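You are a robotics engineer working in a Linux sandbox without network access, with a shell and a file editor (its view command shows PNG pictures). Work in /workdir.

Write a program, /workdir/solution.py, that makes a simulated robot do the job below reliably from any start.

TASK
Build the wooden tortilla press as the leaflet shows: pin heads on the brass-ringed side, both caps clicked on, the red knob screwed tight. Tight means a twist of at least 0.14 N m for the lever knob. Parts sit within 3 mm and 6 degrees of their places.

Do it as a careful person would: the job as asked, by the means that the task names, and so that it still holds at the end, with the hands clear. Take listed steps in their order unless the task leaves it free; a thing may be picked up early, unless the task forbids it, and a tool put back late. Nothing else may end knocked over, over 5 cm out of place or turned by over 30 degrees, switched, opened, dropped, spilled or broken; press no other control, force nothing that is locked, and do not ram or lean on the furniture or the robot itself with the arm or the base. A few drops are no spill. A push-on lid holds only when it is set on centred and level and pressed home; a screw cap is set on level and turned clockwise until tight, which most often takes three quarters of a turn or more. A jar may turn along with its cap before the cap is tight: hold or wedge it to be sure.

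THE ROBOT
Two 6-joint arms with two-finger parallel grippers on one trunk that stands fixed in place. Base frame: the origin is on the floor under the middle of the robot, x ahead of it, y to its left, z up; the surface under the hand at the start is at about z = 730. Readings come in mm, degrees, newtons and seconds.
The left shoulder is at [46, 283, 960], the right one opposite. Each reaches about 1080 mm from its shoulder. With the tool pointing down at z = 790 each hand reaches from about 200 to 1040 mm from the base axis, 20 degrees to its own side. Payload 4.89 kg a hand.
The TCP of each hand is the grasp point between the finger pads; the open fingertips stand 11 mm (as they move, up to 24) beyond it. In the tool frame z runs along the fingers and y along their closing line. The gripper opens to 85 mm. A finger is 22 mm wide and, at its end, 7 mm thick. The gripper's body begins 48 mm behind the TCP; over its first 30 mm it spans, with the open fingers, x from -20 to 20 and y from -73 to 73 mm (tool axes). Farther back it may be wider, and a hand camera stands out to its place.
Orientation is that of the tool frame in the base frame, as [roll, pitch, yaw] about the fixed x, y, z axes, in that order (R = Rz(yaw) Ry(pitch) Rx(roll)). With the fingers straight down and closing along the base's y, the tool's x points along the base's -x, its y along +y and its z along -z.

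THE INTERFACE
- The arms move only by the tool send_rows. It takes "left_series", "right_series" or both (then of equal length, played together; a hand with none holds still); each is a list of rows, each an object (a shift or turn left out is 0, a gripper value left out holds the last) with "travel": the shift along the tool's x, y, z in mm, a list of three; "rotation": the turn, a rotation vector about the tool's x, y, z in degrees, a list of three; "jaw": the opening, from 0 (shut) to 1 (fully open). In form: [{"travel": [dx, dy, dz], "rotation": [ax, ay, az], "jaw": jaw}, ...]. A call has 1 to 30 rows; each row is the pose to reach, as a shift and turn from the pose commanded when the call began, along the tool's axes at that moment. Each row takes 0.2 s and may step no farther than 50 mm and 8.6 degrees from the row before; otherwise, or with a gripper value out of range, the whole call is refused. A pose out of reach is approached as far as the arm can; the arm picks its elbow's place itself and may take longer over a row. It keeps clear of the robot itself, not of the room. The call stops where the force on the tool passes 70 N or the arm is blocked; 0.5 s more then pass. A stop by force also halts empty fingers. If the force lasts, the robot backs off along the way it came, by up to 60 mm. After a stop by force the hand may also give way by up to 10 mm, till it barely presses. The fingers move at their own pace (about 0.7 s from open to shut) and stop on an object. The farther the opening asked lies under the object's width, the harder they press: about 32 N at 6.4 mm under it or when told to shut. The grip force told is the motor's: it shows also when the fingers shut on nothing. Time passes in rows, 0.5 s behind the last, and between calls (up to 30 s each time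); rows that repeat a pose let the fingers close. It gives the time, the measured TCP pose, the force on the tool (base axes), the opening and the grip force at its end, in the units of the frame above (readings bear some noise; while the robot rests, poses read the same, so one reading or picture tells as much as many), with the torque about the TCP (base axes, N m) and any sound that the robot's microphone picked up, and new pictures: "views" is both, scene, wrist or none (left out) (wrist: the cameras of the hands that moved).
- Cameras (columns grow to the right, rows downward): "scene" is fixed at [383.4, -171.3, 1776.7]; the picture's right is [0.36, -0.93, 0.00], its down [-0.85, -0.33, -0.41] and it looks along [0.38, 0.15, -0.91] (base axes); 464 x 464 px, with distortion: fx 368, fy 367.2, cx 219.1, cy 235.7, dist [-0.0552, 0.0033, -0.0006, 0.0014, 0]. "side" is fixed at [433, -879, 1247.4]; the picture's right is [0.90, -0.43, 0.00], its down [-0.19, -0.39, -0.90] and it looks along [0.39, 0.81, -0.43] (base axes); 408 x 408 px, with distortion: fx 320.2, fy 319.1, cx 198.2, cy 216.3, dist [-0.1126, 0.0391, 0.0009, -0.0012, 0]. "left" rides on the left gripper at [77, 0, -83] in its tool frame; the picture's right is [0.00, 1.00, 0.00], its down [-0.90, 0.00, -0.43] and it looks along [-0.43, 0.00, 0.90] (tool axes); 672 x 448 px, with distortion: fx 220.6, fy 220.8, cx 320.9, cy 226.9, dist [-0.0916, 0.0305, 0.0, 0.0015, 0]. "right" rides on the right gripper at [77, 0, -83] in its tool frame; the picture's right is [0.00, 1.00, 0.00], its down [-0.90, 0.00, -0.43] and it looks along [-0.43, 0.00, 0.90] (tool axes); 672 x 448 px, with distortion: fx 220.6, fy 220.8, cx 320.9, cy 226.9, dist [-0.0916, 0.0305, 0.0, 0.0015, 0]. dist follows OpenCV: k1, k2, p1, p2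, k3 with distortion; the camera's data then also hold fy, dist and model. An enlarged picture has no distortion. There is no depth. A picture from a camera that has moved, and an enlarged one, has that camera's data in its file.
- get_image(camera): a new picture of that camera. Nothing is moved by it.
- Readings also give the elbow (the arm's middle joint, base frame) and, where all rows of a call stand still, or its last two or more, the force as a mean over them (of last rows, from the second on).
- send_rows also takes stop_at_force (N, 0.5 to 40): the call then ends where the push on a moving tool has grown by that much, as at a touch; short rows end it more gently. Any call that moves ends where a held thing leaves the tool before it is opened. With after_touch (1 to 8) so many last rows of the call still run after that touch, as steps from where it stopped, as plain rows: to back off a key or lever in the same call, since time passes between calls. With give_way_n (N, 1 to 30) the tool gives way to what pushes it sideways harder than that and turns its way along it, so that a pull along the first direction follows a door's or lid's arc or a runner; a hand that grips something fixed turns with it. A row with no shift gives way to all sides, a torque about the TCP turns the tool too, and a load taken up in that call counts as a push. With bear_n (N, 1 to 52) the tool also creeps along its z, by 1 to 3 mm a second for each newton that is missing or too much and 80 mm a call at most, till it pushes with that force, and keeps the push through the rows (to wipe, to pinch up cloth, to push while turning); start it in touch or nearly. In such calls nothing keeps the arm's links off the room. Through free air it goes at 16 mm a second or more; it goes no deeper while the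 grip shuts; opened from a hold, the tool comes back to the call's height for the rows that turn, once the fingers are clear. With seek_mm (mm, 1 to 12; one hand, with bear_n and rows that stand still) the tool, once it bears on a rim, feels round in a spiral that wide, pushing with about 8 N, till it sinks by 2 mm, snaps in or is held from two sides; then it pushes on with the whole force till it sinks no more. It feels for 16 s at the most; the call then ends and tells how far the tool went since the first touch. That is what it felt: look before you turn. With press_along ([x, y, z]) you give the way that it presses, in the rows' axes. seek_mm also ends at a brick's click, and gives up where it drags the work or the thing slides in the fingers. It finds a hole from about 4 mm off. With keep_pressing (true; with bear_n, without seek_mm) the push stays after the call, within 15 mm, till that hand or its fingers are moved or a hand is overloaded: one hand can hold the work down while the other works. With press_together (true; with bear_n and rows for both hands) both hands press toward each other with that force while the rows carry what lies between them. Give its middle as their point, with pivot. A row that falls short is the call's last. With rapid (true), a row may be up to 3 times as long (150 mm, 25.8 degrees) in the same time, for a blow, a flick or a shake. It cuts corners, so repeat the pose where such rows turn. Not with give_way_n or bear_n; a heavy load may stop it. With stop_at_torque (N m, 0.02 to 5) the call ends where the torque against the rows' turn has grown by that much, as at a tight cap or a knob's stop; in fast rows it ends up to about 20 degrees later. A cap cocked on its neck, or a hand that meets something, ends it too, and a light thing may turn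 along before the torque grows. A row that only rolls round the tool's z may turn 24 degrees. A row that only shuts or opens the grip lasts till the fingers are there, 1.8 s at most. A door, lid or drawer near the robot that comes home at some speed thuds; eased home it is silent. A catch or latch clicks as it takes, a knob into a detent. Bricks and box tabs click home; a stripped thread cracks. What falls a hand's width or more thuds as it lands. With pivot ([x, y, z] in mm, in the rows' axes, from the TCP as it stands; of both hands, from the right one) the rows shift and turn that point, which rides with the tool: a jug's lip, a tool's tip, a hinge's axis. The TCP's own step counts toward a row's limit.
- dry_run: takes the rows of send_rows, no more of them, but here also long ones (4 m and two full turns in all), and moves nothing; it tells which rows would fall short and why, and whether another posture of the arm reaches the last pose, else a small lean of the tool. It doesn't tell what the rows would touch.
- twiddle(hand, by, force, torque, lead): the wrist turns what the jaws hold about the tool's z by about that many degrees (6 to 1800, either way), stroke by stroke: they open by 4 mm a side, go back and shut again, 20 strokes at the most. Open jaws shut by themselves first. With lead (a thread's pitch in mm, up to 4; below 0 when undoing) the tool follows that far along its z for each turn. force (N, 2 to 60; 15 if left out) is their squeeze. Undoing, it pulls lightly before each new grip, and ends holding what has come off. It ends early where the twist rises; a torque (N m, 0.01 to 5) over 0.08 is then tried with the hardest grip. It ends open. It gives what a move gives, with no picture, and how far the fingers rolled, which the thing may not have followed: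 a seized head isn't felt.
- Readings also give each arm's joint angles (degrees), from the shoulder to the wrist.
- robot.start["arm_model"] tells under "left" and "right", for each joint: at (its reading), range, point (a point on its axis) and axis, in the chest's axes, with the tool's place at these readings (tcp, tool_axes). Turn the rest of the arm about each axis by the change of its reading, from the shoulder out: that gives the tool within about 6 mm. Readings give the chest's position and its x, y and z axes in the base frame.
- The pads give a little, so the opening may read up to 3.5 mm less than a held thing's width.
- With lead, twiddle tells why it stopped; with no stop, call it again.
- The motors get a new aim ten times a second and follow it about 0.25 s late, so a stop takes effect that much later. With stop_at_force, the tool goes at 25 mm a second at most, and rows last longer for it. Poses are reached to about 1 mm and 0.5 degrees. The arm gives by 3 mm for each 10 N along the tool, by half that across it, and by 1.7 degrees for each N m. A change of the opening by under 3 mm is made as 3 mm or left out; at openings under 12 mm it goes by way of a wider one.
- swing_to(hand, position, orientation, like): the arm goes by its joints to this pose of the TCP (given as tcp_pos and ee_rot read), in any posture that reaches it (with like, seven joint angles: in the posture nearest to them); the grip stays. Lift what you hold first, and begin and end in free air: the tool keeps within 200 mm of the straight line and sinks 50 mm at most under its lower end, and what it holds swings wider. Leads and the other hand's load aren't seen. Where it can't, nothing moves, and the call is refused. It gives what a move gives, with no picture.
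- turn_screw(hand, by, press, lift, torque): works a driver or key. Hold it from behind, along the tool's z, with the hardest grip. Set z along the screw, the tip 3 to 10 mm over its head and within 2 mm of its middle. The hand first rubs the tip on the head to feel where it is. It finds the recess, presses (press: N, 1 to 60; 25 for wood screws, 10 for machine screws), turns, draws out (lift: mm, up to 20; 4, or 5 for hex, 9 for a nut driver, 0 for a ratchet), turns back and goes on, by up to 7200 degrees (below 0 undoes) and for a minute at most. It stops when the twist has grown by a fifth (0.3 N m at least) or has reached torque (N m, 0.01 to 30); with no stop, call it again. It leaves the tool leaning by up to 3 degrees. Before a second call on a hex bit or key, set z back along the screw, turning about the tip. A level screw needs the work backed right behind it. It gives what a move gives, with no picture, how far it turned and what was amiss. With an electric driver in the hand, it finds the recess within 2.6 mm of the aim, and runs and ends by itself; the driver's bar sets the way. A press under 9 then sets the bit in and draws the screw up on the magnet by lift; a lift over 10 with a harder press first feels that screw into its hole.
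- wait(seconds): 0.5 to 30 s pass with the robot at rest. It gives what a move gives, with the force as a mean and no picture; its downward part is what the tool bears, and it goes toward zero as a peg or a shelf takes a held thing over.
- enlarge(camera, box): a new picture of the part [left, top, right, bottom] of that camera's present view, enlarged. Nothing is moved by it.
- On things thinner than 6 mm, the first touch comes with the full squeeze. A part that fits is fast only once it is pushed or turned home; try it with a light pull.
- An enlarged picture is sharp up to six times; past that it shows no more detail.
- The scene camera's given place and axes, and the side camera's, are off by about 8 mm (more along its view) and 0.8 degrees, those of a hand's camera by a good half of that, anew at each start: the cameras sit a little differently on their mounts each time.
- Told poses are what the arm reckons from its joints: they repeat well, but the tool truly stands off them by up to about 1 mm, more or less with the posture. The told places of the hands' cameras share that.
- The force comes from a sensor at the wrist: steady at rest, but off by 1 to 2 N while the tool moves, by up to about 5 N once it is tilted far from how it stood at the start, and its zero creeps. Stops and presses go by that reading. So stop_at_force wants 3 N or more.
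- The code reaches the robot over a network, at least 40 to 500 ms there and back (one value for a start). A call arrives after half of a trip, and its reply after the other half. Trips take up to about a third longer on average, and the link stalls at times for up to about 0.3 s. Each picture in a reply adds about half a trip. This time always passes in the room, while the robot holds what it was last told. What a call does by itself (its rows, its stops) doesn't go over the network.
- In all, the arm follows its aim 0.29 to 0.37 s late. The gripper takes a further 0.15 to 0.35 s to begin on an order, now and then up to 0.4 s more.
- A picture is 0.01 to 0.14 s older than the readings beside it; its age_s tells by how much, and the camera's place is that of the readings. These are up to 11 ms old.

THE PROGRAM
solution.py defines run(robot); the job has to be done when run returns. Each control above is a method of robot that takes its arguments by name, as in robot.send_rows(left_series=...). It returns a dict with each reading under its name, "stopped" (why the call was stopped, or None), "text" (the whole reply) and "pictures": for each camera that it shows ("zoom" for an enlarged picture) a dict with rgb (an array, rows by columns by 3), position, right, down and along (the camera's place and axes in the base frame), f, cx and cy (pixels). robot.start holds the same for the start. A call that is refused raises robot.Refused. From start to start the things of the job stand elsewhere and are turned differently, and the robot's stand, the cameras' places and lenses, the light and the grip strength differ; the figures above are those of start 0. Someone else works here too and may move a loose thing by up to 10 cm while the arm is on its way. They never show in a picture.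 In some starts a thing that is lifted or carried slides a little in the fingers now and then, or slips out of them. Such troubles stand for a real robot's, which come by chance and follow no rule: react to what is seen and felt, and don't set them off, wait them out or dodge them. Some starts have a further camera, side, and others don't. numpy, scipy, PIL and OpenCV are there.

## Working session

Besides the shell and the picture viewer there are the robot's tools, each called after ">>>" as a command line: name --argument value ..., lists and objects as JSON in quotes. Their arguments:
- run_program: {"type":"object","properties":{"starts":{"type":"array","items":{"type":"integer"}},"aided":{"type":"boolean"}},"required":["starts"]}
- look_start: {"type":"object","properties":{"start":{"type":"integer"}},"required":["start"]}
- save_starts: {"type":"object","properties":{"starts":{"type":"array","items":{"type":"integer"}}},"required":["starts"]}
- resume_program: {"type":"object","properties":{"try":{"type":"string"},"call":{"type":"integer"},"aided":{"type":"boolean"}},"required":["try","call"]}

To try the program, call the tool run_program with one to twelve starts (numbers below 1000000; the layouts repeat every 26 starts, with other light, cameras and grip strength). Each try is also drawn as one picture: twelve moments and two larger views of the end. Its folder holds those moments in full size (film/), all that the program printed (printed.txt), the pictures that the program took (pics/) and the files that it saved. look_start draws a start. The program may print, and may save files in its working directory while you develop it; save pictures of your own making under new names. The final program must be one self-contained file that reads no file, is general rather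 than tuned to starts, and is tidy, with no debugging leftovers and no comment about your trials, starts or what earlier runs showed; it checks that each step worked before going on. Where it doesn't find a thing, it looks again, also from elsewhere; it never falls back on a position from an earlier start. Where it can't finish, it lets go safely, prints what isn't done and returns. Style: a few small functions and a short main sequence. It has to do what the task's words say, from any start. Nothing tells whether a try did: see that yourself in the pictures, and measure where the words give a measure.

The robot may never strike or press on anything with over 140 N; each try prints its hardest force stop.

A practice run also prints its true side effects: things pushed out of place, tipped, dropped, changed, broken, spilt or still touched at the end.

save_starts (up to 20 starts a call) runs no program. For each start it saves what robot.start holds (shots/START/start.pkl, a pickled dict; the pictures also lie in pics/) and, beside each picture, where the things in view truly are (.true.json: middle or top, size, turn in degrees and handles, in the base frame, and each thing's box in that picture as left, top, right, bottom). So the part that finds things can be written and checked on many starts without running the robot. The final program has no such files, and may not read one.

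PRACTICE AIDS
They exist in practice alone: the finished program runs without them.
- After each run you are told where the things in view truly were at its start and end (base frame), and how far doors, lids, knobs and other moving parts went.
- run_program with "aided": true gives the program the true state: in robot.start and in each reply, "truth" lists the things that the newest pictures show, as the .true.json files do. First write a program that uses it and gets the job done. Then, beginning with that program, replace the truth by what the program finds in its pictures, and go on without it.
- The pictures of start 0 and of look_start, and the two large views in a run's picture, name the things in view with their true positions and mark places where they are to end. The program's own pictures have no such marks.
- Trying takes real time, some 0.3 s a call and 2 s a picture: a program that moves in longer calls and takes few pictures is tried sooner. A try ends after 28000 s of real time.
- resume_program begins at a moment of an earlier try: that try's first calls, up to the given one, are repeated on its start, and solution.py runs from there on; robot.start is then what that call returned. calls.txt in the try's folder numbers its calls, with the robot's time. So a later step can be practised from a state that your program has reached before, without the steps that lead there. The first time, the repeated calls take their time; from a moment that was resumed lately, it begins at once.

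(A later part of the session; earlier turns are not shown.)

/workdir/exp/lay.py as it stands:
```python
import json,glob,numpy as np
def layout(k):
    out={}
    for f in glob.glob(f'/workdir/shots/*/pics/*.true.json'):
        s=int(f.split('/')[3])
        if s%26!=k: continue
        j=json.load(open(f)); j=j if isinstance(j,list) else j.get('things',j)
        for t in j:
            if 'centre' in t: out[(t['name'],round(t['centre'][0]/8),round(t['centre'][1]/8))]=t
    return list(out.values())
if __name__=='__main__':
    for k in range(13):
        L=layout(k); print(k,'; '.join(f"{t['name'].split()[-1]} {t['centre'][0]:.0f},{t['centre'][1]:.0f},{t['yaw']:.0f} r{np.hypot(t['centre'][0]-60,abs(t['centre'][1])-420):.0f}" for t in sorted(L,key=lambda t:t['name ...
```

```bash
cd /workdir; cat dev_common.py exp/m3.py exp/m5.py exp/t8.py fuzz.sh lg.sh build.sh exp/ed.py exp/off.py; ls exp
```

```text
# ================================================================ development hooks
import time as _time, sys as _sys
np.set_printoptions(precision=2, suppress=True, linewidth=200)
_LOG = dict(n=0, call=0, truth=[])
_say = print
def print(*a, **k):
    with open('log.txt', 'a') as f: _say(*a, **k, file=f)
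    if a and isinstance(a[0], str) and a[0] in ('Setback:', 'Not done:'): _say(f"#{_LOG['call']}", *[str(x)[:110] for x in a[1:]])
_adjust = adjust
def _name(b): return getattr(b, 'name', 'body')
def _overlay(view, items, name):
    im = np.ascontiguousarray(view.picture['rgb'][..., ::-1]).copy()
    for b, others, colour in items:
        eye = at(inv(b.pose), view.camera[:3, 3])
        scale = view.picture['f'] / max(np.linalg.norm(b.shape.centre - eye), .8 * b.shape.radius)
        p, _, _, l = b.shape.outline(eye, 5 / scale)
        seen = view.shows(at(b.pose, l), [b, *others])
        for u, v in view.pixels(at(b.pose, p[seen])).round().astype(int): im[v, u] = colour; im[v, u + 1] = colour
    cv2.imwrite(name, im)
def adjust(sights, mover, frame, tolerances):
    before = mover.pose
    s = _adjust(sights, mover, frame, tolerances)
    if mover is not sights[0][0].mount and _LOG.get('on', True):
        v, b, o = sights[0]
        if not hasattr(v, 'tag'):
            _LOG['n'] += 1; v.tag = f"o{_LOG['n']:03d}"; v.items = {}
        for _, c, o in sights: v.items[c] = (c, o, (0, 0, 255) if isinstance(getattr(c, 'carrier', None), Hand) else (255, 255, 0))
        _overlay(v, v.items.values(), v.tag + '.png')
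        print(f"   fit {v.tag} f{v.picture['f']:.0f} {_name(b)} sup {s:.2f}", twist(inv(before) @ mover.pose))
    return s
class _Spy:
    def __init__(s, robot): s.robot = robot
    def __getattr__(s, k):
        f = getattr(s.robot, k)
        if k == 'start': return dict(f, pictures=_LOG.get('pictures') or f['pictures'])
        if k == 'Refused': return f
        def g(**kw):
            r = f(**kw); _LOG['call'] += 1; _LOG['last'] = r
            if r.get('truth') and k in ('enlarge', 'get_image'):
                new = r['truth']; _LOG['truth'] = new + [t for t in _LOG['truth'] if not any(n['name'] == t['name'] and (t['name'] not in ('hinge pin', 'pin cap') or np.linalg.norm(np.subtract(n['centre'], t['centre'])) < 10) for n in new)][:20]
            if k in ('enlarge', 'get_image', 'wait'): return r
            opts = {a: b for a, b in kw.items() if not a.endswith('_series')}
            sides = [a[:-7] for a in kw if a.endswith('_series')] or [kw.get('hand', 'left')]
            extra = [l for l in r['text'].split('\n') if not l.startswith(('left', 'right', 'chest', 'time_s', 'truth')) and 'joints allow' not in l and not l.startswith('hardest') and l.strip()]
            if 'leant' in r['text'] or 'thud' in r['text'] or 'crack' in r['text']: _say(f"#{_LOG['call']}", extra[0][:80])
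            if opts or extra or r['stopped']:
                print(f" #{_LOG['call']} {k} {opts}", *[f"{d[0]} p{np.array(r[d+'_tcp_pos'])} F{np.array(r[d+'_force'])} T{np.array(r[d+'_torque'])} w{r[d+'_grip_width']}" for d in sides], ' / '.join(extra).replace('the force on the tool changed by as much as was asked; the commanded pose now lies on the row\'s line, as far along as the tool got','touch')[:400])
            return r
        return g
def _trace(name):
    f = globals()[name]
    def g(*a, **k):
        print(f">> #{_LOG['call']} {name}", *[_name(x) if isinstance(x, (Body, Part)) else x.side if isinstance(x, Hand) else f"[{x.hand.side} cost {x.cost:.1f} grip {x.grip.cost:.1f} to {x.goal[:3,3]}]" if isinstance(x, Plan) else '' for x in a])
        return f(*a, **k)
    globals()[name] = g
def truth_pose(t):
    k = {'press base': BASE, 'press lid': LID, 'pressure block': BLOCK, 'press lever': LEVER, 'hinge pin': PIN, 'lever knob': KNOB, 'pin cap': CAP}.get(t['name'])
    if k is None: return None, None
    T = flat(*t['centre'][:2], t['yaw'] + 90 * (k is PIN)) @ k.rests[0]
    return k, shifted(T, (t['centre'] - at(T, k.shape.centre)) * (1, 1, 0))

import pickle as _pickle
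def _save(cell, tag):
    ref = lambda c: None if c is None else ('h', c.side) if isinstance(c, Hand) else ('p', c.name)
    _pickle.dump(dict(parts=[(ref(p.carrier), p.offset) for p in cell.parts], doubts=[p.doubts for p in cell.parts], mounts=[h.mount.pose for h in cell.hands], hands=[(h.pose,h.opening) for h in cell.hands], call=_LOG['call'], n=_LOG['n'],
        table=(cell.edge, cell.top, cell.clutter), pictures={k: dict(v, rgb=None) for k, v in cell.robot.start['pictures'].items()}), open(f'state{_LOG["call"]}.pkl', 'wb'))
    print(f'== checkpoint {tag} call {_LOG["call"]}')
def _load(robot, f):
    d = _pickle.load(open(f, 'rb')); _LOG.update(pictures=d['pictures'], call=d['call'], n=d['n'])
    cell = Cell(robot); cell.edge, cell.top, cell.clutter = d['table']
    for h, m in zip(cell.hands, d['mounts']): h.mount.pose = m
    for p, (c, o) in zip(cell.parts, d['parts']):
        p.carrier = None if c is None else next(x for x in cell.hands if x.side == c[1]) if c[0] == 'h' else next(x for x in cell.parts if x.name == c[1])
        p.offset = o
        if c and c[0] == 'h': p.carrier.part = p
    for p, n in zip(cell.parts, d.get('doubts', [])): p.doubts = n
    return cell
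def _truth(*names):
    r = _LOG['last']
    print('   truth:', *[f"{t['name']} {t.get('centre')} y{t.get('yaw')};" for t in r.get('truth', []) if any(n in t['name'] for n in names)])
for _n in ('take','shift','aim','slide_base','take_stock','let_go','back_pin','set_down','true_up'): _trace(_n)
_survey=survey
def survey(cell,wanted):
    _LOG['on']=False
    try:
        if cell.edge: _save(cell,'survey')
        return _survey(cell,wanted)
    finally:
        _LOG['on']=True
        print('   found:',*[f"{p.name} {'-' if p.pose is None else _off(p)};" for p in wanted])
def _step(f):
    def g(cell,part):
        _save(cell,f.__name__+' '+part.name); f(cell,part)
    return g
for _k in STEPS: STEPS[_k]=_step(STEPS[_k])
tighten=_step(tighten)
def _true(p):
    T=[t for t in _LOG['truth'] if truth_pose(t)[0] is p.kind]
    c=at(p.pose,p.shape.centre)
    return min(T,key=lambda t:np.linalg.norm(c-t['centre'])) if T else None
def _off(p):
    t=_true(p)
    return '?' if t is None else f"{(t['centre']-at(p.pose,p.shape.centre)).round(1)} t{t['tilt']}"
_fit_held=fit_held
def fit_held(cell,view,hand):
    a=_off(hand.part); s=_fit_held(cell,view,hand); print('   held',hand.part.name,'true-believed',a,'->',_off(hand.part),'base',_off(cell.base)); return s
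_measure=measure
def measure(cell,hand,part,anyhow=False):
    _LOG['on']=not anyhow
    try:
        v=_measure(cell,hand,part,anyhow); _LOG['on']=True
        if anyhow: fit(cell,v,part,part.pose,.1,.1)
        return v
    finally: _LOG['on']=True; print('   measured',part.name,'true-believed',_off(part),f'/{np.degrees(np.arccos(part.pose[2,2].clip(-1,1))):.0f}',*(['off seat',twist(inv(part.home)@part.pose)] if part.carrier else []))
_inspect=inspect
def inspect(cell):
    print(f">> #{_LOG['call']} inspect"); _inspect(cell)
    for p in load(cell,cell.base)[1:]:
        if p.big:
            t,b=_true(p),_true(cell.base)
            rel=(at(inv(flat(*b['centre'][:2],b['yaw'])),t['centre'])-at(p.seat,p.shape.centre))[:2] if t and b else '?'
            print('   lies',p.name,twist(inv(p.home)@p.pose)[[0,1,5]],'true',rel)
_travel=travel
def travel(cell,hand,goal,opening=None):
    try: _travel(cell,hand,goal,opening)
    except Trouble as e:
        if 'no clear' in str(e): _save(cell,'noway'); print('   noway',hand.side,goal.round(3).tolist(),opening)
        raise
_run=run
def _verdict(robot):
    things=robot.get_image(camera='scene').get('truth',[])+_LOG['truth']
    b=next((t for t in things if t['name']=='press base'),None)
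    if not b: return
    parts=kit(); base=parts[0]; base.pose=flat(*b['centre'][:2],b['yaw']); out=[]
    for p in parts[1:]:
        c=at(p.home,p.shape.centre); T=[t for t in things if truth_pose(t)[0] is p.kind]
        T=[t for t in T if np.linalg.norm(c-t['centre'])<20][:1]
        out.append(f"{p.name.split()[-1]} "+(','.join(f'{v:.0f}' for v in (T[0]['centre']-c)@base.pose[:3,:3]).replace('-0','0') if T else 'OFF'))
    _say('end:','; '.join(out))
def run(robot):
    try: _run(_Spy(robot))
    finally:
        _say('calls',_LOG['call'],'t',_LOG['last']['time_s']); _verdict(robot)
def run(robot):
    robot=_Spy(robot); cell=_load(robot,'/workdir/runs/022_start7/state40.pkl')
    base,lid,pin,cap,block,lever,pin2,cap2,knob=cell.parts
    hand,seat=fetch(cell,lid)
    for e in (0,2,-2,3,-3):
        goal=aim(cell,hand,seat)@pose((e,0,0)); hand.bring(goal@pose((0,0,lid.run)))
        met=hand.follow([goal @ T @ inv(lid.offset) for T in way_in(lid, -9)], stop_at_force=14)
        s=(inv(goal)@lid.pose)[2,3]; b=base.pose
        hand.bring(goal@pose((0,0,lid.run)),8); hand.bring(base.pose@seat@pose((0,0,lid.run)))
        try: aim(cell,hand,seat)
        except Trouble as t:
            _say(e,t,s); set_down(cell,hand,hand.plan.source); inspect(cell); hand,seat=fetch(cell,lid); continue
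        _say(e,met,round(s,1),'base moved',twist(inv(b)@base.pose)[[0,1,5]],'turned in grip',gap(inv(lid.offset),hand.plan.grip.pose))
exec(open('/workdir/exp/load.py').read()); _a=adjust
exec(open('/workdir/dev_common.py').read()); adjust=_a
from lay import layout
print=_say
_c=candidates; _f=fit
def candidates(*a):
    global C; C=_c(*a); return C
def fit(*a):
    r=_f(*a); F.append(r[0]); return r
only=sys.argv[2].split(',') if len(sys.argv)>2 else None
for f in sorted(glob.glob(sys.argv[1])):
    k=int(f.split('start')[1].split('/')[0]); d=pickle.load(open(f,'rb')); t0=time.time()
    class R: start=pickle.load(open(f'shots/0/start.pkl','rb'))
    cell=Cell(R); V=[View(l,Body(None,m),85) for l,m in d['views'][:4]]
    maps=[(v,colours(v)) for v in V]; chart_table(cell,maps); print('start',k,'edge',cell.edge)
    tr=[truth_pose(t) for t in (d.get('truth') or layout(k%26))]
    for p in sorted(cell.parts,key=lambda p:list(LOOKS).index(p.kind)):
        F=[]; locate(cell,p,maps); T=[T for kd,T in tr if kd is p.kind]
        err=lambda P:min(np.linalg.norm((at(t,p.shape.centre)-at(P,p.shape.centre))[:2]) for t in T)
        e=None if p.pose is None else min((np.linalg.norm(at(t,p.shape.centre)-at(p.pose,p.shape.centre)),min(gap(t,p.pose@s)[1] for s in p.kind.spins)) for t in T)
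        bad=e is None or e[0]>7 or e[1]>20
        if bad or only and p.name in only: print('  ',p.name,e and np.round(e,0),'BAD' if bad else '',*[f"{s:.2f}{'' if err(P)<15 else 'x'}" for s,P in C],np.round(F,2))
    chart_clutter(cell,maps)
    im=np.full((*GRID.shape[:2],3),60,np.uint8); im[cell.top]=(0,110,0)
    ij=lambda P:np.clip(((P[:,:2]-GRID[0,0])/STEP).round().astype(int),0,np.array(im.shape[:2])-1).T
    for p in cell.bodies(): im[tuple(ij(at(p.pose,p.shape.skin)))]=(255,200,0)
    im[tuple(ij(cell.clutter))]=(0,255,255); im[tuple(ij(cell.clutter[cell.clutter[:,2]>800]))]=(255,0,0)
    Image.fromarray(im[::-1,::-1]).save(f'v/map{k}.png')
    TABLES=globals().get('TABLES',{}); TABLES[k%26]=(cell.edge,cell.top,cell.clutter); pickle.dump(TABLES,open('exp/tables.pkl','wb'))
#!/bin/bash
export OMP_NUM_THREADS=1 OPENBLAS_NUM_THREADS=1
(timeout 560 python exp/t2.py $1 0 1 2 3 4 5 > v/f1.txt 2>&1 & timeout 560 python exp/t2.py $1 6 7 8 9 10 11 > v/f2.txt 2>&1; wait); cat v/f1.txt v/f2.txt | tail -${2:-30}
#!/bin/bash
# lg.sh run from to : log lines between two call numbers
python - "$@" <<'Q'
import sys,re
on=False; a,b=int(sys.argv[2]),int(sys.argv[3]); n=0
for l in open(f'/workdir/runs/{sys.argv[1]}/log.txt'):
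    m=re.search(r'#(\d+)|call (\d+)',l)
    if m: n=int(m.group(1) or m.group(2))
    if a<=n<=b and 'found:' not in l or 'found:' in l and a<=n<=b and len(sys.argv)>4:
        l=re.sub(r' +',' ',l.strip()); l=re.sub(r' T\[.*?\]','',l); l=l.replace('send_rows ','').replace("'stop_at_force': ",'').replace('true-believed','err').replace('stopped in row','row').replace('[ ','[').replace(' ]',']')
        l=re.sub(r'\((left|right) hand\)','',l); l=re.sub(r'(-?\d+\.\d)\d',r'\1',l)
        print(l[:230 if 'found' not in l else 400])
Q
#!/bin/bash
# usage: build.sh [dev files...]
cd /workdir; python - "$@" <<'P'
import glob,sys
s='\n\n'.join(open(f).read().strip('\n')+'\n' for f in sorted(glob.glob('src/*.py')))
for f in sys.argv[1:]: s+='\n'+open(f).read()
open('solution.py','w').write(s); compile(s,'solution.py','exec'); print(s.count('\n'),'lines')
P
def sub(f,*pairs):
    s=open(f).read()
    for a,b in zip(pairs[::2],pairs[1::2]):
        assert s.count(a)==1,(f,a,s.count(a)); s=s.replace(a,b)
    open(f,'w').write(s)
def cut(f,a,b,new):
    s=open(f).read(); i=s.index(a); j=s.index(b,i) if b else len(s); open(f,'w').write(s[:i]+new+s[j:])
exec(open('/workdir/exp/load.py').read()); exec(open('/workdir/dev_common.py').read()); exec(open('/workdir/exp/fake.py').read())
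print=_say
def state(f):
    R=Fake(pickle.load(open('/workdir/shots/0/start.pkl','rb'))); cell=_load(R,f)
    for h in cell.hands: h.pose=R.T[h.side]=pose((500, 430 * SIDES[h.side], 1020)) @ tool(180)
    for h,(T,w) in zip(cell.hands,pickle.load(open(f,'rb')).get('hands',[])): h.pose=R.T[h.side]=T; h.opening=R.w[h.side]=w
    return cell
def draw(cell,name,extra=()):
    im=np.full((600,1100,3),255,np.uint8); px=lambda p:np.c_[500-p[:,1],1150-p[:,0]].astype(np.int32)
    cv2.line(im,(0,int(1150-cell.edge)),(1100,int(1150-cell.edge)),(0,150,0))
    for (u,v),z in zip(px(cell.clutter),cell.clutter[:,2]): cv2.circle(im,(int(u),int(v)),1,(0,0,255) if z>790 else (255,150,0))
    for c,bs in (((0,0,0),[(b.shape,b.pose) for b in cell.bodies()]),((255,0,255),extra)):
        for sh,T in bs:
            for s in sh.solids: cv2.polylines(im,[cv2.convexHull(px(at(T,s.corners)))],True,c)
    cv2.imwrite(name,im)
import json
def zooms(run): return sorted(glob.glob(f'/workdir/runs/{run}/pics/*zoom.png'))
def picture(f):
    j=json.load(open(f[:-4]+'.json')); j['rgb']=np.array(Image.open(f).convert('RGB')); return j
def find_zoom(run,tag):
    o=cv2.imread(f'/workdir/runs/{run}/{tag}.png')[::8,::8].astype(int)
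    return min(zooms(run),key=lambda f:abs(cv2.imread(f)[::8,::8]-o).mean())
def view_of(run,tag,side,opening):
    d=pickle.load(open(glob.glob(f'/workdir/runs/{run}/state*.pkl')[0],'rb'))
    return View(picture(find_zoom(run,tag)),Body(None,d['mounts'][side=='right']),opening)
def state_before(run,call): return state(max((f for f in glob.glob(f'/workdir/runs/{run}/state*.pkl') if int(f.split('state')[-1][:-4])<=call),key=lambda f:int(f.split('state')[-1][:-4])))
def rectify(view,T,xs,ys,z,s=6):
    g=np.stack(np.meshgrid(np.arange(*ys,1/s),np.arange(*xs,1/s)),2); P=np.c_[g[...,1].ravel(),g[...,0].ravel(),np.full(g.size//2,z)]
    im=sample(view.picture['rgb'],view.pixels(at(T,P)).reshape(g.shape))[...,::-1].copy()
    for y in range(int(np.ceil(ys[0]/10))*10,ys[1],10): u=int((y-ys[0])*s); cv2.line(im,(u,0),(u,8),(0,0,255)); cv2.putText(im,str(y),(u-12,20),0,.4,(0,0,255))
    return im
c1.py
e1.py
e2.py
e3.py
ed.py
f1.py
f2.pkl
f2.py
f3.pkl
f3.py
f4.pkl
f4.py
fake.py
fit0.py
g1.py
g2.py
lay.py
lib0.py
load.py
m1.py
m2.py
m3.py
m4.py
m5.py
models0.py
models1.py
mont.py
o1.py
off.py
r1.py
t1.py
t10.py
t11.py
t2.py
t3.py
t4.py
t5.pkl
t5.py
t6.py
t7.py
t8.py
t9.py
tables.pkl
u1.py
u2.py
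u3.py
```

```bash
cd /workdir; ls runs/00[678]*/*.pkl; cat exp/t2.py exp/load.py exp/fake.py; ./build.sh
```

```text
runs/006_start0/log.pkl
runs/006_start1/log.pkl
runs/006_start2/log.pkl
runs/006_start33/log.pkl
runs/006_start37/log.pkl
runs/006_start38/log.pkl
runs/006_start4/log.pkl
runs/006_start5/log.pkl
runs/006_start6/log.pkl
runs/006_start9/log.pkl
runs/008_start10/survey.pkl
runs/008_start11/survey.pkl
runs/008_start26/survey.pkl
runs/008_start27/survey.pkl
runs/008_start28/survey.pkl
runs/008_start29/survey.pkl
runs/008_start30/survey.pkl
runs/008_start31/survey.pkl
runs/008_start32/survey.pkl
runs/008_start35/survey.pkl
runs/008_start7/survey.pkl
runs/008_start8/survey.pkl
# offline planner fuzz: python exp/t2.py seed n statefile...
exec(open('/workdir/exp/off.py').read())
from lay import layout
def adjust(*a): return 1.
def flips(part,T): return [T,T]
def chart_clutter(*a): pass
def print(*a): log.append('!'+str(a[-1]))
_take=take
def take(cell,plan,part):
    R.expect=lambda d:plan.grip.width if plan.hand.side==d else 0
    log.append(f"{part.name.replace('lever ','').replace('lid ','')}:{plan.hand.side[0]}{plan.cost:.0f}")
    if part.name==victim[0]:
        victim[0]=None; P=part.pose
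        for _ in range(200):
            a=rng.uniform(0,6.3); T=shifted(P,rng.uniform(50,100)*np.array([np.cos(a),np.sin(a),0]))
            if cell.holds(at(T,part.shape.corners)-(10,0,0)) and cell.clearance([(part.shape,T)],cell.bodies(part))>=8 and np.hypot(*T[:2,3])<1050: part.pose=T; log.append(f'moved{T[:2,3].round()}'); break
        return False
    r=_take(cell,plan,part); R.expect=lambda d:0; return r
def survey(cell,wanted):
    if cell.edge: raise SystemError('resurvey')
    cell.edge,cell.top,cell.clutter=TABLES[k]
    for t in layout(k):
        kd,T=truth_pose(t)
        p=next((p for p in cell.parts if p.kind is kd and p.pose is None),None)
        if p and not any(q.kind is kd and q.pose is not None and gap(q.pose,T)[0]<15 for q in cell.parts): p.pose=T
_bs=building_site
def building_site(cell):
    T=_bs(cell); log.append(f"site{T[:2,3].round()}{gap(T,cell.base.pose)[1]:.0f}"); return T
_push=push_in
def push_in(*a): _push(*a); return True
Fake.twiddle=lambda s,**k: dict(s.reply(),text='torque asked')
TABLES=pickle.load(open('exp/tables.pkl','rb'))
seed=int(sys.argv[1])
for k in map(int,sys.argv[2:]):
    rng=np.random.default_rng(seed*100+k); victim=[rng.choice([p.name for p in kit()[1:]]+['lid','lever']) if seed else None]
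    R=Fake(pickle.load(open(f'shots/{k}/start.pkl','rb'))); log=[]; t0=time.time()
    try: run(R)
    except SystemError as e: log.append('FAIL')
    except Trouble as e: log.append('FAIL '+str(e))
    _say(k,*log,f'sim {R.t:.0f} cpu {time.time()-t0:.0f}',flush=True)
import glob,pickle,sys,time
for f in sorted(glob.glob('/workdir/src/*.py')): exec(compile(open(f).read(),f,'exec'))
np.set_printoptions(precision=2, suppress=True, linewidth=160)
from mont import mont
from PIL import Image
class Fake:
    class Refused(Exception): pass
    def __init__(s,start,truth=None):
        s.start=dict(start,truth=truth); s.T={d:pose(start[d+'_tcp_pos'],Rotation.from_euler('xyz',start[d+'_ee_rot'],degrees=True).as_matrix()) for d in SIDES}
        s.w={d:85. for d in SIDES}; s.t=0; s.pics=0; s.expect=lambda d:0
    def reply(s,**k):
        r=dict(stopped=None,text='snap',**k)
        for d in SIDES:
            r[d+'_tcp_pos']=s.T[d][:3,3].tolist(); r[d+'_ee_rot']=Rotation.from_matrix(s.T[d][:3,:3]).as_euler('xyz',degrees=True).tolist(); r[d+'_grip_width']=s.w[d]; r[d+'_force']=[0,0,0]; r[d+'_torque']=[0,0,0]
        return r
    def send_rows(s,**k):
        for d in SIDES:
            rows=k.get(d+'_series')
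            if not rows: continue
            assert len(rows)<=30
            T0=P=s.T[d]
            for r in rows:
                T=T0@nudge(np.r_[r['travel'],r['rotation']]); a,b=gap(P,T); assert a<=50 and b<=(8.6 if a>.01 else 24),(a,b); P=T
                q=joints(d,T); assert q is not None and abs(q[5])<175,(d,T,q)
                if 'jaw' in r: s.w[d]=r['jaw']*85 if r['jaw']>0 else s.expect(d)
            s.T[d]=T; n=len(rows)
        s.t+=n*.2+.5
        return s.reply()
    def pic(s,d):
        s.pics+=1; C=s.T[d]@CAMERA
        return dict(rgb=np.zeros((448,672,3),np.uint8),position=C[:3,3],right=C[:3,0],down=C[:3,1],along=C[:3,2],f=400,cx=336,cy=224)
    def enlarge(s,camera,box): return s.reply(pictures={'zoom':s.pic(camera)})
    def get_image(s,camera): return s.reply(pictures={camera:s.pic(camera)})
    def twiddle(s,**k): return s.reply()
    def wait(s,**k): return s.reply()
1431 lines
```

```bash
cd /workdir; export OMP_NUM_THREADS=1 OPENBLAS_NUM_THREADS=1; cp exp/tables.pkl exp/tables_old.pkl; (timeout 570 python exp/t8.py 'runs/006_start*/log.pkl' > v/t8a.txt 2>&1 & timeout 570 python exp/t8.py 'runs/008_start*/survey.pkl' > v/t8b.txt 2>&1; wait); cp exp/tables_old.pkl exp/tables.pkl; cat v/t8a.txt v/t8b.txt
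```

```text
Traceback (most recent call last):
  File "/workdir/exp/t8.py", line 14, in <module>
    cell=Cell(R); V=[View(l,Body(None,m),85) for l,m in d['views'][:4]]
                                                        ~^^^^^^^^^
KeyError: 'views'
start 10 edge 610.0
start 11 edge 610.0
start 26 edge 610.0
start 27 edge 657.5
   lever pin [  5. 165.] BAD 0.91 0.76x 0.74x [0.62 0.61 0.43 0.24 0.66 0.46]
start 28 edge 660.0
start 29 edge 610.0
start 30 edge 660.0
start 31 edge 612.5
start 32 edge 657.5
start 35 edge 612.5
start 7 edge 610.0
start 8 edge 610.0
```

```bash
cd /workdir; ./fuzz.sh 0
```

```text
0 site[711. -42.]12 base:l0 lid:l1 pin:l3 cap:r4 block:r2 lever:r2 pin:l3 cap:r3 knob:r1 knob:r3 sim 392 cpu 10
1 site[764. -73.]24 base:r0 lid:l2 pin:l6 cap:r3 block:r2 lever:r12 lever:r3 pin:l3 cap:r3 knob:r3 knob:r8 sim 437 cpu 14
2 site[813. -83.]12 base:l0 lid:l2 pin:r8 cap:r6 cap:l3 block:r2 lever:r4 lever:r3 pin:l3 pin:r3 cap:r8 cap:l4 knob:r0 knob:l0 sim 580 cpu 58
3 site[ 726. -176.]0 base:r0 lid:l2 pin:l3 cap:r3 block:r4 lever:r4 pin:l3 cap:r3 knob:r1 knob:r1 sim 410 cpu 5
4 site[826. -52.]0 lid:l15 lid:l1 pin:l3 pin:r3 cap:l4 block:r3 lever:r19 lever:r3 pin:l3 pin:r3 cap:r8 cap:l6 knob:r0 knob:l0 sim 563 cpu 46
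5 site[ 723. -140.]12 block:l2 base:r0 lid:l1 pin:l3 cap:r5 block:r2 lever:r2 pin:l3 cap:r3 knob:r1 knob:r3 sim 433 cpu 16
6 site[ 821. -168.]12 base:r0 lid:l6 lid:l2 pin:r3 cap:l6 block:r2 lever:r3 pin:l4 pin:r4 cap:l4 knob:r6 knob:r0 knob:r0 sim 505 cpu 16
7 site[ 715. -135.]0 base:r0 lid:l1 pin:l4 cap:r3 block:r2 lever:r2 pin:l3 cap:r3 knob:r6 knob:r1 knob:r1 sim 421 cpu 16
8 site[ 714. -109.]12 base:r0 lid:l1 pin:l3 cap:r7 block:r2 lever:r2 pin:l3 cap:r3 knob:r2 knob:r4 sim 427 cpu 9
9 site[ 710. -102.]24 cap:r1 base:r0 lid:l3 lid:l1 pin:l4 cap:r4 block:r2 lever:r3 pin:l3 cap:r3 knob:r0 knob:r0 sim 475 cpu 27
10 site[ 716. -196.]12 base:r0 lid:l4 pin:l3 cap:r3 block:r2 lever:r2 pin:l3 cap:r3 knob:r0 knob:r0 sim 411 cpu 6
11 site[723. -86.]24 cap:r0 knob:l2 base:r0 lid:l1 pin:l4 cap:r3 block:r2 lever:r2 pin:l3 cap:r3 knob:r1 knob:r2 sim 471 cpu 34
```

```bash
cd /workdir; ./build.sh dev_common.py exp/m3.py
```

```text
1578 lines
```

>>> run_program --starts '[7,9,6,11,12,0]' --aided true

```text
start 7: the program ran to its end; ended at 709 s after 278 calls; force stops 0; side effects: none; picture: runs/027_start7/film.png
truly, at the start (base frame, mm): press base middle [835.0, -135.0, 790.0], turned -91.0 degrees; press lid middle [876.0, 149.0, 759.0], turned -98.0 degrees; pressure block middle [844.0, -275.0, 737.0], turned -124.0 degrees; press lever middle [815.0, -405.0, 749.0], turned -76.0 degrees; hinge pin middle [685.0, 136.0, 737.0], turned -1.0 degrees; hinge pin middle [738.0, 124.0, 737.0], turned 10.0 degrees; lever knob middle [860.0, -505.0, 745.0], turned -76.0 degrees; pin cap middle [877.0, 5.0, 738.0], turned -120.0 degrees; pin cap middle [986.0, -408.0, 738.0], turned 173.0 degrees
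truly, at the end (base frame, mm): press base middle [718.0, -137.0, 790.0], turned -79.0 degrees; press lid middle [737.0, -133.0, 787.0], turned -79.0 degrees; pressure block middle [717.0, -136.0, 813.0], turned -79.0 degrees; press lever middle [734.0, -133.0, 839.0], turned -79.0 degrees; hinge pin middle [820.0, -114.0, 792.0], turned 11.0 degrees; hinge pin middle [614.0, -155.0, 832.0], turned 11.0 degrees; lever knob middle [848.0, -110.0, 862.0], turned 132.0 degrees; pin cap middle [829.0, -157.0, 792.0], turned -169.0 degrees; pin cap middle [623.0, -197.0, 833.0], turned -169.0 degrees; domino box middle [400.0, -780.0, 775.0], turned 4.0 degrees
calls 277 t 708.7
end: lid 0,0,0; pin 0,0,-1; cap 0,0,-1; block -1,-1,0; lever -1,1,0; pin 1,-1,-1; cap 0,0,0; knob -2,1,1

start 9: the program ran to its end; ended at 861 s after 318 calls; force stops 0; side effects: none; picture: runs/027_start9/film.png
truly, at the start (base frame, mm): press base middle [850.0, -132.0, 790.0], turned -88.0 degrees; press lid middle [906.0, 129.0, 759.0], turned 73.0 degrees; pressure block middle [679.0, -299.0, 737.0], turned -65.0 degrees; press lever middle [794.0, -428.0, 749.0], turned 68.0 degrees; hinge pin middle [681.0, 146.0, 737.0], turned 8.0 degrees; hinge pin middle [749.0, 94.0, 737.0], turned 16.0 degrees; lever knob middle [764.0, -279.0, 745.0], turned -38.0 degrees; pin cap middle [677.0, -148.0, 738.0], turned -163.0 degrees; pin cap middle [795.0, -526.0, 738.0], turned -149.0 degrees
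truly, at the end (base frame, mm): press base middle [710.0, -104.0, 790.0], turned -113.0 degrees; press lid middle [727.0, -112.0, 787.0], turned -113.0 degrees; pressure block middle [709.0, -104.0, 813.0], turned -113.0 degrees; press lever middle [724.0, -110.0, 839.0], turned -113.0 degrees; hinge pin middle [614.0, -61.0, 832.0], turned -23.0 degrees; hinge pin middle [807.0, -142.0, 792.0], turned -23.0 degrees; lever knob middle [831.0, -155.0, 862.0], turned 78.0 degrees; pin cap middle [790.0, -182.0, 792.0], turned -23.0 degrees; pin cap middle [597.0, -100.0, 832.0], turned 157.0 degrees; domino box middle [400.0, -780.0, 775.0], turned 4.0 degrees
#115 the lid cap slipped out of the fingers
calls 317 t 860.4
end: lid 1,0,0; pin 0,-1,-1; cap 0,-1,-1; block 0,-1,0; lever 0,-1,0; pin 1,0,-1; cap 0,-1,-1; knob 0,-1,1

start 6: the program ran to its end; ended at 905 s after 332 calls; force stops 0; side effects: none; picture: runs/027_start6/film.png
truly, at the start (base frame, mm): press base middle [841.0, -168.0, 790.0], turned 85.0 degrees; press lid middle [965.0, 88.0, 759.0], turned -96.0 degrees; pressure block middle [857.0, -348.0, 737.0], turned 99.0 degrees; press lever middle [916.0, -488.0, 749.0], turned 102.0 degrees; hinge pin middle [721.0, 0.0, 737.0], turned 42.0 degrees; hinge pin middle [778.0, 117.0, 737.0], turned 11.0 degrees; lever knob middle [991.0, -336.0, 745.0], turned -35.0 degrees; pin cap middle [711.0, -388.0, 738.0], turned -128.0 degrees; pin cap middle [875.0, -46.0, 738.0], turned -76.0 degrees
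truly, at the end (base frame, mm): press base middle [823.0, -167.0, 790.0], turned 97.0 degrees; press lid middle [804.0, -169.0, 787.0], turned 97.0 degrees; pressure block middle [822.0, -167.0, 813.0], turned 97.0 degrees; press lever middle [806.0, -168.0, 839.0], turned 96.0 degrees; hinge pin middle [719.0, -181.0, 792.0], turned -173.0 degrees; hinge pin middle [927.0, -157.0, 832.0], turned -173.0 degrees; lever knob middle [691.0, -181.0, 862.0], turned 155.0 degrees; pin cap middle [714.0, -138.0, 792.0], turned 7.0 degrees; pin cap middle [922.0, -114.0, 833.0], turned -173.0 degrees
calls 331 t 904.3
end: lid 0,0,0; pin 1,0,-1; cap 2,0,-1; block 0,1,0; lever 1,1,0; pin 0,1,-1; cap 0,0,0; knob 2,1,1

start 11: the program ran to its end; ended at 908 s after 314 calls; force stops 0; side effects: none; picture: runs/027_start11/film.png
truly, at the start (base frame, mm): press base middle [863.0, -56.0, 790.0], turned -83.0 degrees; press lid middle [923.0, 189.0, 759.0], turned -87.0 degrees; pressure block middle [887.0, -236.0, 737.0], turned -102.0 degrees; press lever middle [769.0, -354.0, 749.0], turned 11.0 degrees; hinge pin middle [647.0, 99.0, 737.0], turned 15.0 degrees; hinge pin middle [696.0, 207.0, 737.0], turned 41.0 degrees; lever knob middle [666.0, -9.0, 745.0], turned 64.0 degrees; pin cap middle [660.0, -167.0, 738.0], turned -164.0 degrees; pin cap middle [973.0, -405.0, 738.0], turned 118.0 degrees
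truly, at the end (base frame, mm): press base middle [722.0, -87.0, 790.0], turned -106.0 degrees; press lid middle [741.0, -93.0, 787.0], turned -106.0 degrees; pressure block middle [722.0, -87.0, 813.0], turned -106.0 degrees; press lever middle [738.0, -93.0, 839.0], turned -107.0 degrees; hinge pin middle [623.0, -55.0, 832.0], turned -16.0 degrees; hinge pin middle [824.0, -115.0, 792.0], turned -16.0 degrees; lever knob middle [849.0, -126.0, 862.0], turned 139.0 degrees; pin cap middle [812.0, -156.0, 792.0], turned 164.0 degrees; pin cap middle [611.0, -96.0, 832.0], turned -16.0 degrees; domino box middle [400.0, -730.0, 775.0], turned 4.0 degrees
#235 the fingers missed the knob
calls 313 t 908.3
end: lid 1,1,0; pin 2,1,-1; cap 1,1,-1; block 0,0,0; lever 1,1,0; pin -1,1,-1; cap -1,1,-1; knob 2,1,1

start 12: the program ran to its end; ended at 1137 s after 478 calls; force stops 0; side effects: none; picture: runs/027_start12/film.png
truly, at the start (base frame, mm): press base middle [862.0, -127.0, 790.0], turned 105.0 degrees; press lid middle [899.0, 135.0, 759.0], turned -89.0 degrees; pressure block middle [719.0, -306.0, 737.0], turned -147.0 degrees; press lever middle [857.0, -472.0, 749.0], turned -50.0 degrees; hinge pin middle [663.0, 85.0, 737.0], turned 37.0 degrees; hinge pin middle [726.0, 95.0, 737.0], turned 3.0 degrees; lever knob middle [673.0, -400.0, 745.0], turned -129.0 degrees; pin cap middle [866.0, -333.0, 738.0], turned -80.0 degrees; pin cap middle [819.0, -346.0, 738.0], turned 86.0 degrees
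truly, at the end (base frame, mm): press base middle [764.0, -125.0, 790.0], turned 91.0 degrees; press lid middle [745.0, -126.0, 787.0], turned 91.0 degrees; pressure block middle [764.0, -126.0, 813.0], turned -88.0 degrees; press lever middle [748.0, -126.0, 839.0], turned 92.0 degrees; hinge pin middle [869.0, -126.0, 832.0], turned -179.0 degrees; hinge pin middle [659.0, -130.0, 792.0], turned -179.0 degrees; lever knob middle [673.0, -400.0, 745.0], turned -129.0 degrees; pin cap middle [658.0, -87.0, 792.0], turned -179.0 degrees; pin cap middle [659.0, -278.0, 738.0], turned 84.0 degrees; domino box middle [400.0, -780.0, 775.0], turned 4.0 degrees
#243 no clear way for the left hand
#269 no clear way for the left hand
#289 no clear way for the left hand
#309 no clear way for the left hand
#329 no clear way for the left hand
#350 no clear way for the left hand
#370 no clear way for the left hand
#391 no clear way for the left hand
#412 no clear way for the left hand
#433 no clear way for the left hand
#454 no clear way for the left hand
#475 no clear way for the left hand
#477 fitting the lever cap, fitting the knob, tightening the knob
calls 477 t 1137.1
end: lid -1,0,0; pin 0,0,-1; cap -1,0,-1; block -1,0,0; lever -1,0,0; pin 0,0,-1; cap OFF; knob OFF

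start 0: the program ran to its end; ended at 789 s after 298 calls; force stops 0; side effects: none; picture: runs/027_start0/film.png
truly, at the start (base frame, mm): press base middle [831.0, -42.0, 790.0], turned -94.0 degrees; press lid middle [900.0, 192.0, 759.0], turned 139.0 degrees; pressure block middle [863.0, -262.0, 737.0], turned 148.0 degrees; press lever middle [873.0, -376.0, 749.0], turned -82.0 degrees; hinge pin middle [662.0, 221.0, 737.0], turned 7.0 degrees; hinge pin middle [709.0, 185.0, 737.0], turned 14.0 degrees; lever knob middle [789.0, -217.0, 745.0], turned -44.0 degrees; pin cap middle [743.0, 105.0, 738.0], turned 86.0 degrees; pin cap middle [713.0, -165.0, 738.0], turned 142.0 degrees
truly, at the end (base frame, mm): press base middle [724.0, -35.0, 790.0], turned -117.0 degrees; press lid middle [741.0, -44.0, 787.0], turned -118.0 degrees; pressure block middle [724.0, -35.0, 813.0], turned 62.0 degrees; press lever middle [739.0, -43.0, 839.0], turned -117.0 degrees; hinge pin middle [818.0, -81.0, 792.0], turned -28.0 degrees; hinge pin middle [633.0, 16.0, 832.0], turned -27.0 degrees; lever knob middle [842.0, -96.0, 862.0], turned 122.0 degrees; pin cap middle [613.0, -23.0, 832.0], turned -27.0 degrees; pin cap middle [798.0, -120.0, 792.0], turned -28.0 degrees; domino box middle [400.0, -730.0, 775.0], turned 4.0 degrees
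#34 the fingers missed the base
calls 297 t 789.2
end: lid 0,0,0; pin 1,0,-1; cap 2,0,-1; block 0,0,0; lever 0,1,0; pin -1,1,-1; cap -1,1,-1; knob 1,1,1
```

```bash
cd /workdir; ./lg.sh 027_start12 215 270 x; echo; ./lg.sh 027_start0 24 45; echo; ./lg.sh 027_start11 222 260 x
```

```text
#217 {5} r p[869.8 -193.8 851.7] F[-0.1 -0.9 -1.6] w17.6
#218 {5} r p[869.5 -175.5 852.] F[-0.9 -1.9 -0.9] w17.2 row 8 : touch
>> #220 inspect
fit o032 f348 base sup 0.9 [-1.1 -0.7 0.9 -0. -0. 0.6]
measured base err [-0.9 0.1 -1.4] t0 /0
fit o032 f348 base sup 0.9 [-0.0 -0.1 0.9 0. 0.0 -0.1]
fit o032 f348 lid sup 0.9 [-0.1 0.1 0.0 -0. 0. -0.0]
fit o032 f348 lever sup 0.9 [0.2 0.3 0.3 -0. -0. 0.4]
lies lid [-1. -0.2 -0.0] true [-0.6 0.0]
lies lever [-0.7 0.2 0.2] true [-0.7 0.1]
== checkpoint click_cap lever cap call 223
>> #223 shift lever cap
>> #223 take [right cost 4.6 grip 0.0 to [660. -280. 730.]] lever cap
fit o033 f1293 lever cap sup 0.9 [-1.1 1.9 0.2 -0. 0. -0.1]
measured lever cap err [-0.9 0.3 -0.7] t0 /0
#229 {8} r p[814. -354.9 755.5] F[-0.8 -0.7 -0.5] w34.4
>> #230 set_down right
#232 {12} r p[654.1 -287.2 755.4] F[-0.8 -0.7 1.] w17.6
>> #234 take [left cost 2.8 grip 0.0 to [869.0 -90.1 833.8]] lever cap
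fit o034 f1295 lever cap sup 0.9 [0.1 1.9 -0.1 -0. -0. -0.1]
measured lever cap err [-0.7 -0.9 -0.4] t0 /0
#242 {8} l p[650.2 -280.3 755.] F[-1.2 1.3 0.2] w34.0
== checkpoint noway call 243
noway left [[-0.0, 1.0, 0.0, 867.7], [0.77, 0.08, -0.77, -42.75], [-0.77, -0.0, -0.77, 843.7], [0.0, 0.0, 0.0, 1.0]] None
Setback: no clear way for the left hand
>> #243 let_go
>> #244 set_down left
#246 {12} l p[649.9 -280.3 754.7] F[-1. 1.2 2.2] w17.6
>> #251 take_stock
== checkpoint survey call 251
found: base [0.8 -0.9 0.6] t0; lever cap [-1.5 0.7 -0.5] t0; knob [-2.2 0.5 -0.3] t0;
>> #265 slide_base
>> #265 inspect
fit o035 f348 base sup 0.9 [-1.2 -1.6 1. -0. 0.0 -0.2]
measured base err [-0.8 0.3 -1.5] t0 /0
fit o035 f348 base sup 0.9 [-0.1 0.0 1.1 0. 0.0 -0.0]
fit o035 f348 lid sup 0.9 [0.1 -0.1 -0.1 -0. 0. 0.0]
fit o035 f348 lever sup 0.9 [0.2 -0.0 0.2 -0. -0. 0.0]
lies lid [-0.8 -0.3 0.0] true [-0.6 0.0]
lies lever [-0.5 0.2 0.3] true [-0.7 0.1]
== checkpoint click_cap lever cap call 268
>> #268 take [left cost 2.8 grip 0.0 to [868.8 -90.6 834.1]] lever cap
== checkpoint noway call 269
noway left [[0.63, 0.29, 0.63, 650.91], [0.13, -0.96, 0.13, -281.24], [0.77, -0.0, -0.77, 801.6], [0.0, 0.0, 0.0, 1.0]] 34
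Setback: no clear way for the left hand
>> #269 let_go

>> #28 slide_base
>> #28 take [left cost 0.0 grip 0.0 to [712.5 -12.6 731.1]] base
fit o001 f408 base sup 0.8 [-0.5 -0.7 -2.1 0.0 0.0 -0.3]
fit o001 f408 base sup 0.6 [0.6 0.7 -2.6 -0.0 -0.0 -0.4]
measured base err [-0.8 0.1 1.6] t0 /0
#33 {8} l p[726. -34.1 840.9] F[0.6 -0.7 -0.2] w78.9
Setback: the fingers missed the base
>> #34 let_go
>> #37 take_stock
== checkpoint survey call 37

>> #223 inspect
fit o030 f369 base sup 0.8 [0.1 -0.4 -0.1 -0.0 0.0 -0.0]
measured base err [-0.1 0.9 -0.4] t0 /0
fit o030 f369 base sup 0.9 [-0.2 -0.0 -0.2 -0.0 -0.0 -0.0]
fit o030 f369 lid sup 0.9 [0.1 0. 0.3 -0. 0. 0.0]
fit o030 f369 lever sup 0.7 [0.3 0.0 0.1 -0. -0. 0.0]
lies lid [0.3 0.1 0.3] true [0.5 0.9]
lies lever [1.2 0.4 -0.1] true [1.3 1.1]
== checkpoint start_knob knob call 228
>> #228 take [right cost 0.8 grip 0.0 to [848.7 -126.5 845.8]] knob
fit o031 f915 knob sup 1.0 [-1.1 -0.3 -0.3 -0. -0. 0.6]
measured knob err [-0.3 0.8 0.] t0 /0
#234 {8} r p[740.1 81.4 764.8] F[0.1 1. -0.1] w50.4
Setback: the fingers missed the knob
>> #235 let_go
>> #238 take_stock
== checkpoint survey call 238
found: base [0.9 1.5 1.] t0; knob [1.7 1.1 -0.3] t0;
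>> #252 slide_base
>> #252 inspect
fit o032 f367 base sup 0.8 [-1.2 0.4 -0.2 -0.0 -0. 0.0]
measured base err [0.1 0.4 -0.3] t0 /0
fit o032 f367 base sup 0.9 [0.0 0. -0.3 -0.0 -0.0 0.0]
fit o032 f367 lid sup 0.9 [-0.1 0.0 0.3 -0. 0. -0.0]
fit o032 f367 lever sup 0.7 [-0.1 0.0 0.1 -0. -0. -0.0]
lies lid [0.2 0.2 0.2] true [0.5 0.9]
lies lever [1.1 0.4 -0.2] true [1.3 1.1]
== checkpoint start_knob knob call 256
>> #256 shift knob
>> #256 take [left cost 1.4 grip 0.0 to [740. 80. 730.]] knob
fit o033 f927 knob sup 1.0 [2.2 -1.1 -0.2 0. -0. 0.1]
measured knob err [-0.4 -0.2 -0.1] t0 /0
```

```bash
cd /workdir; ./lg.sh 027_start9 100 160 x | grep -v "^fit"
```

```text
#100 {5} l p[823.8 -91.6 809.2] F[-0.7 -1.2 1.4] w17.3 row 8 : touch
>> #102 inspect
measured base err [1.1 -0.4 0.8] t0 /0
lies lid [0.7 -0.3 0.1] true [0.7 -0.2]
== checkpoint click_cap lid cap call 106
>> #106 take [right cost 3.4 grip 0.0 to [792.1 -174.0 791.5]] lid cap
measured lid cap err [-0.1 -0.1 -0.4] t0 /0
#113 {8} r p[794.7 -516.8 755.] F[-1. -1.2 2.1] w34.0
#115 {} r p[792.6 -503.4 807.2] F[-1.1 -0.6 2.3] w0.0 row 5 : the held thing left the tool; the commanded pose is now the measured one
Setback: the lid cap slipped out of the fingers
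>> #115 let_go
>> #120 take_stock
== checkpoint survey call 120
found: base [0.2 0.2 -0.3] t0; lid cap [0.7 -0.3 -0.5] t0; block [-0.1 0.3 -0.1] t0; lever [0.1 -0.6 -0.2] t0; lever pin [3.2 -0.5 0.1] t94; lever cap [0.9 -0.9 0.5] t90; knob [1.3 0.9 -0.3] t0;
measured lid cap err [-1.3 -0.6 -0.1] t0 /0
measured lever cap err [-0.7 -0.6 0.3] t90 /90
>> #141 slide_base
>> #141 inspect
measured base err [-0.9 -0.4 0.2] t0 /0
lies lid [0.7 -0.1 0.1] true [0.7 -0.2]
== checkpoint click_cap lid cap call 144
>> #144 take [right cost 3.4 grip 0.0 to [794.2 -173.8 792.1]] lid cap
measured lid cap err [-1.2 -0.3 -0.1] t0 /0
#149 {8} r p[664.5 -248.6 754.4] F[1.2 -1. -3.1] w34.4
>> #152 back_pin left lid pin
#155 {3} l p[830. -80.1 803.9] F[1.3 1.8 1.] w0.0
>> #155 aim right
held lid cap err [-1.2 -1.1 -1.2] t90 -> [-1.1 -1.3 -0.8] t90 base [-0.9 -0.4 0.3] t0
#160 {6} r p[786. -200.4 802.4] F[-0.7 -5.2 -3.] w17.6
```

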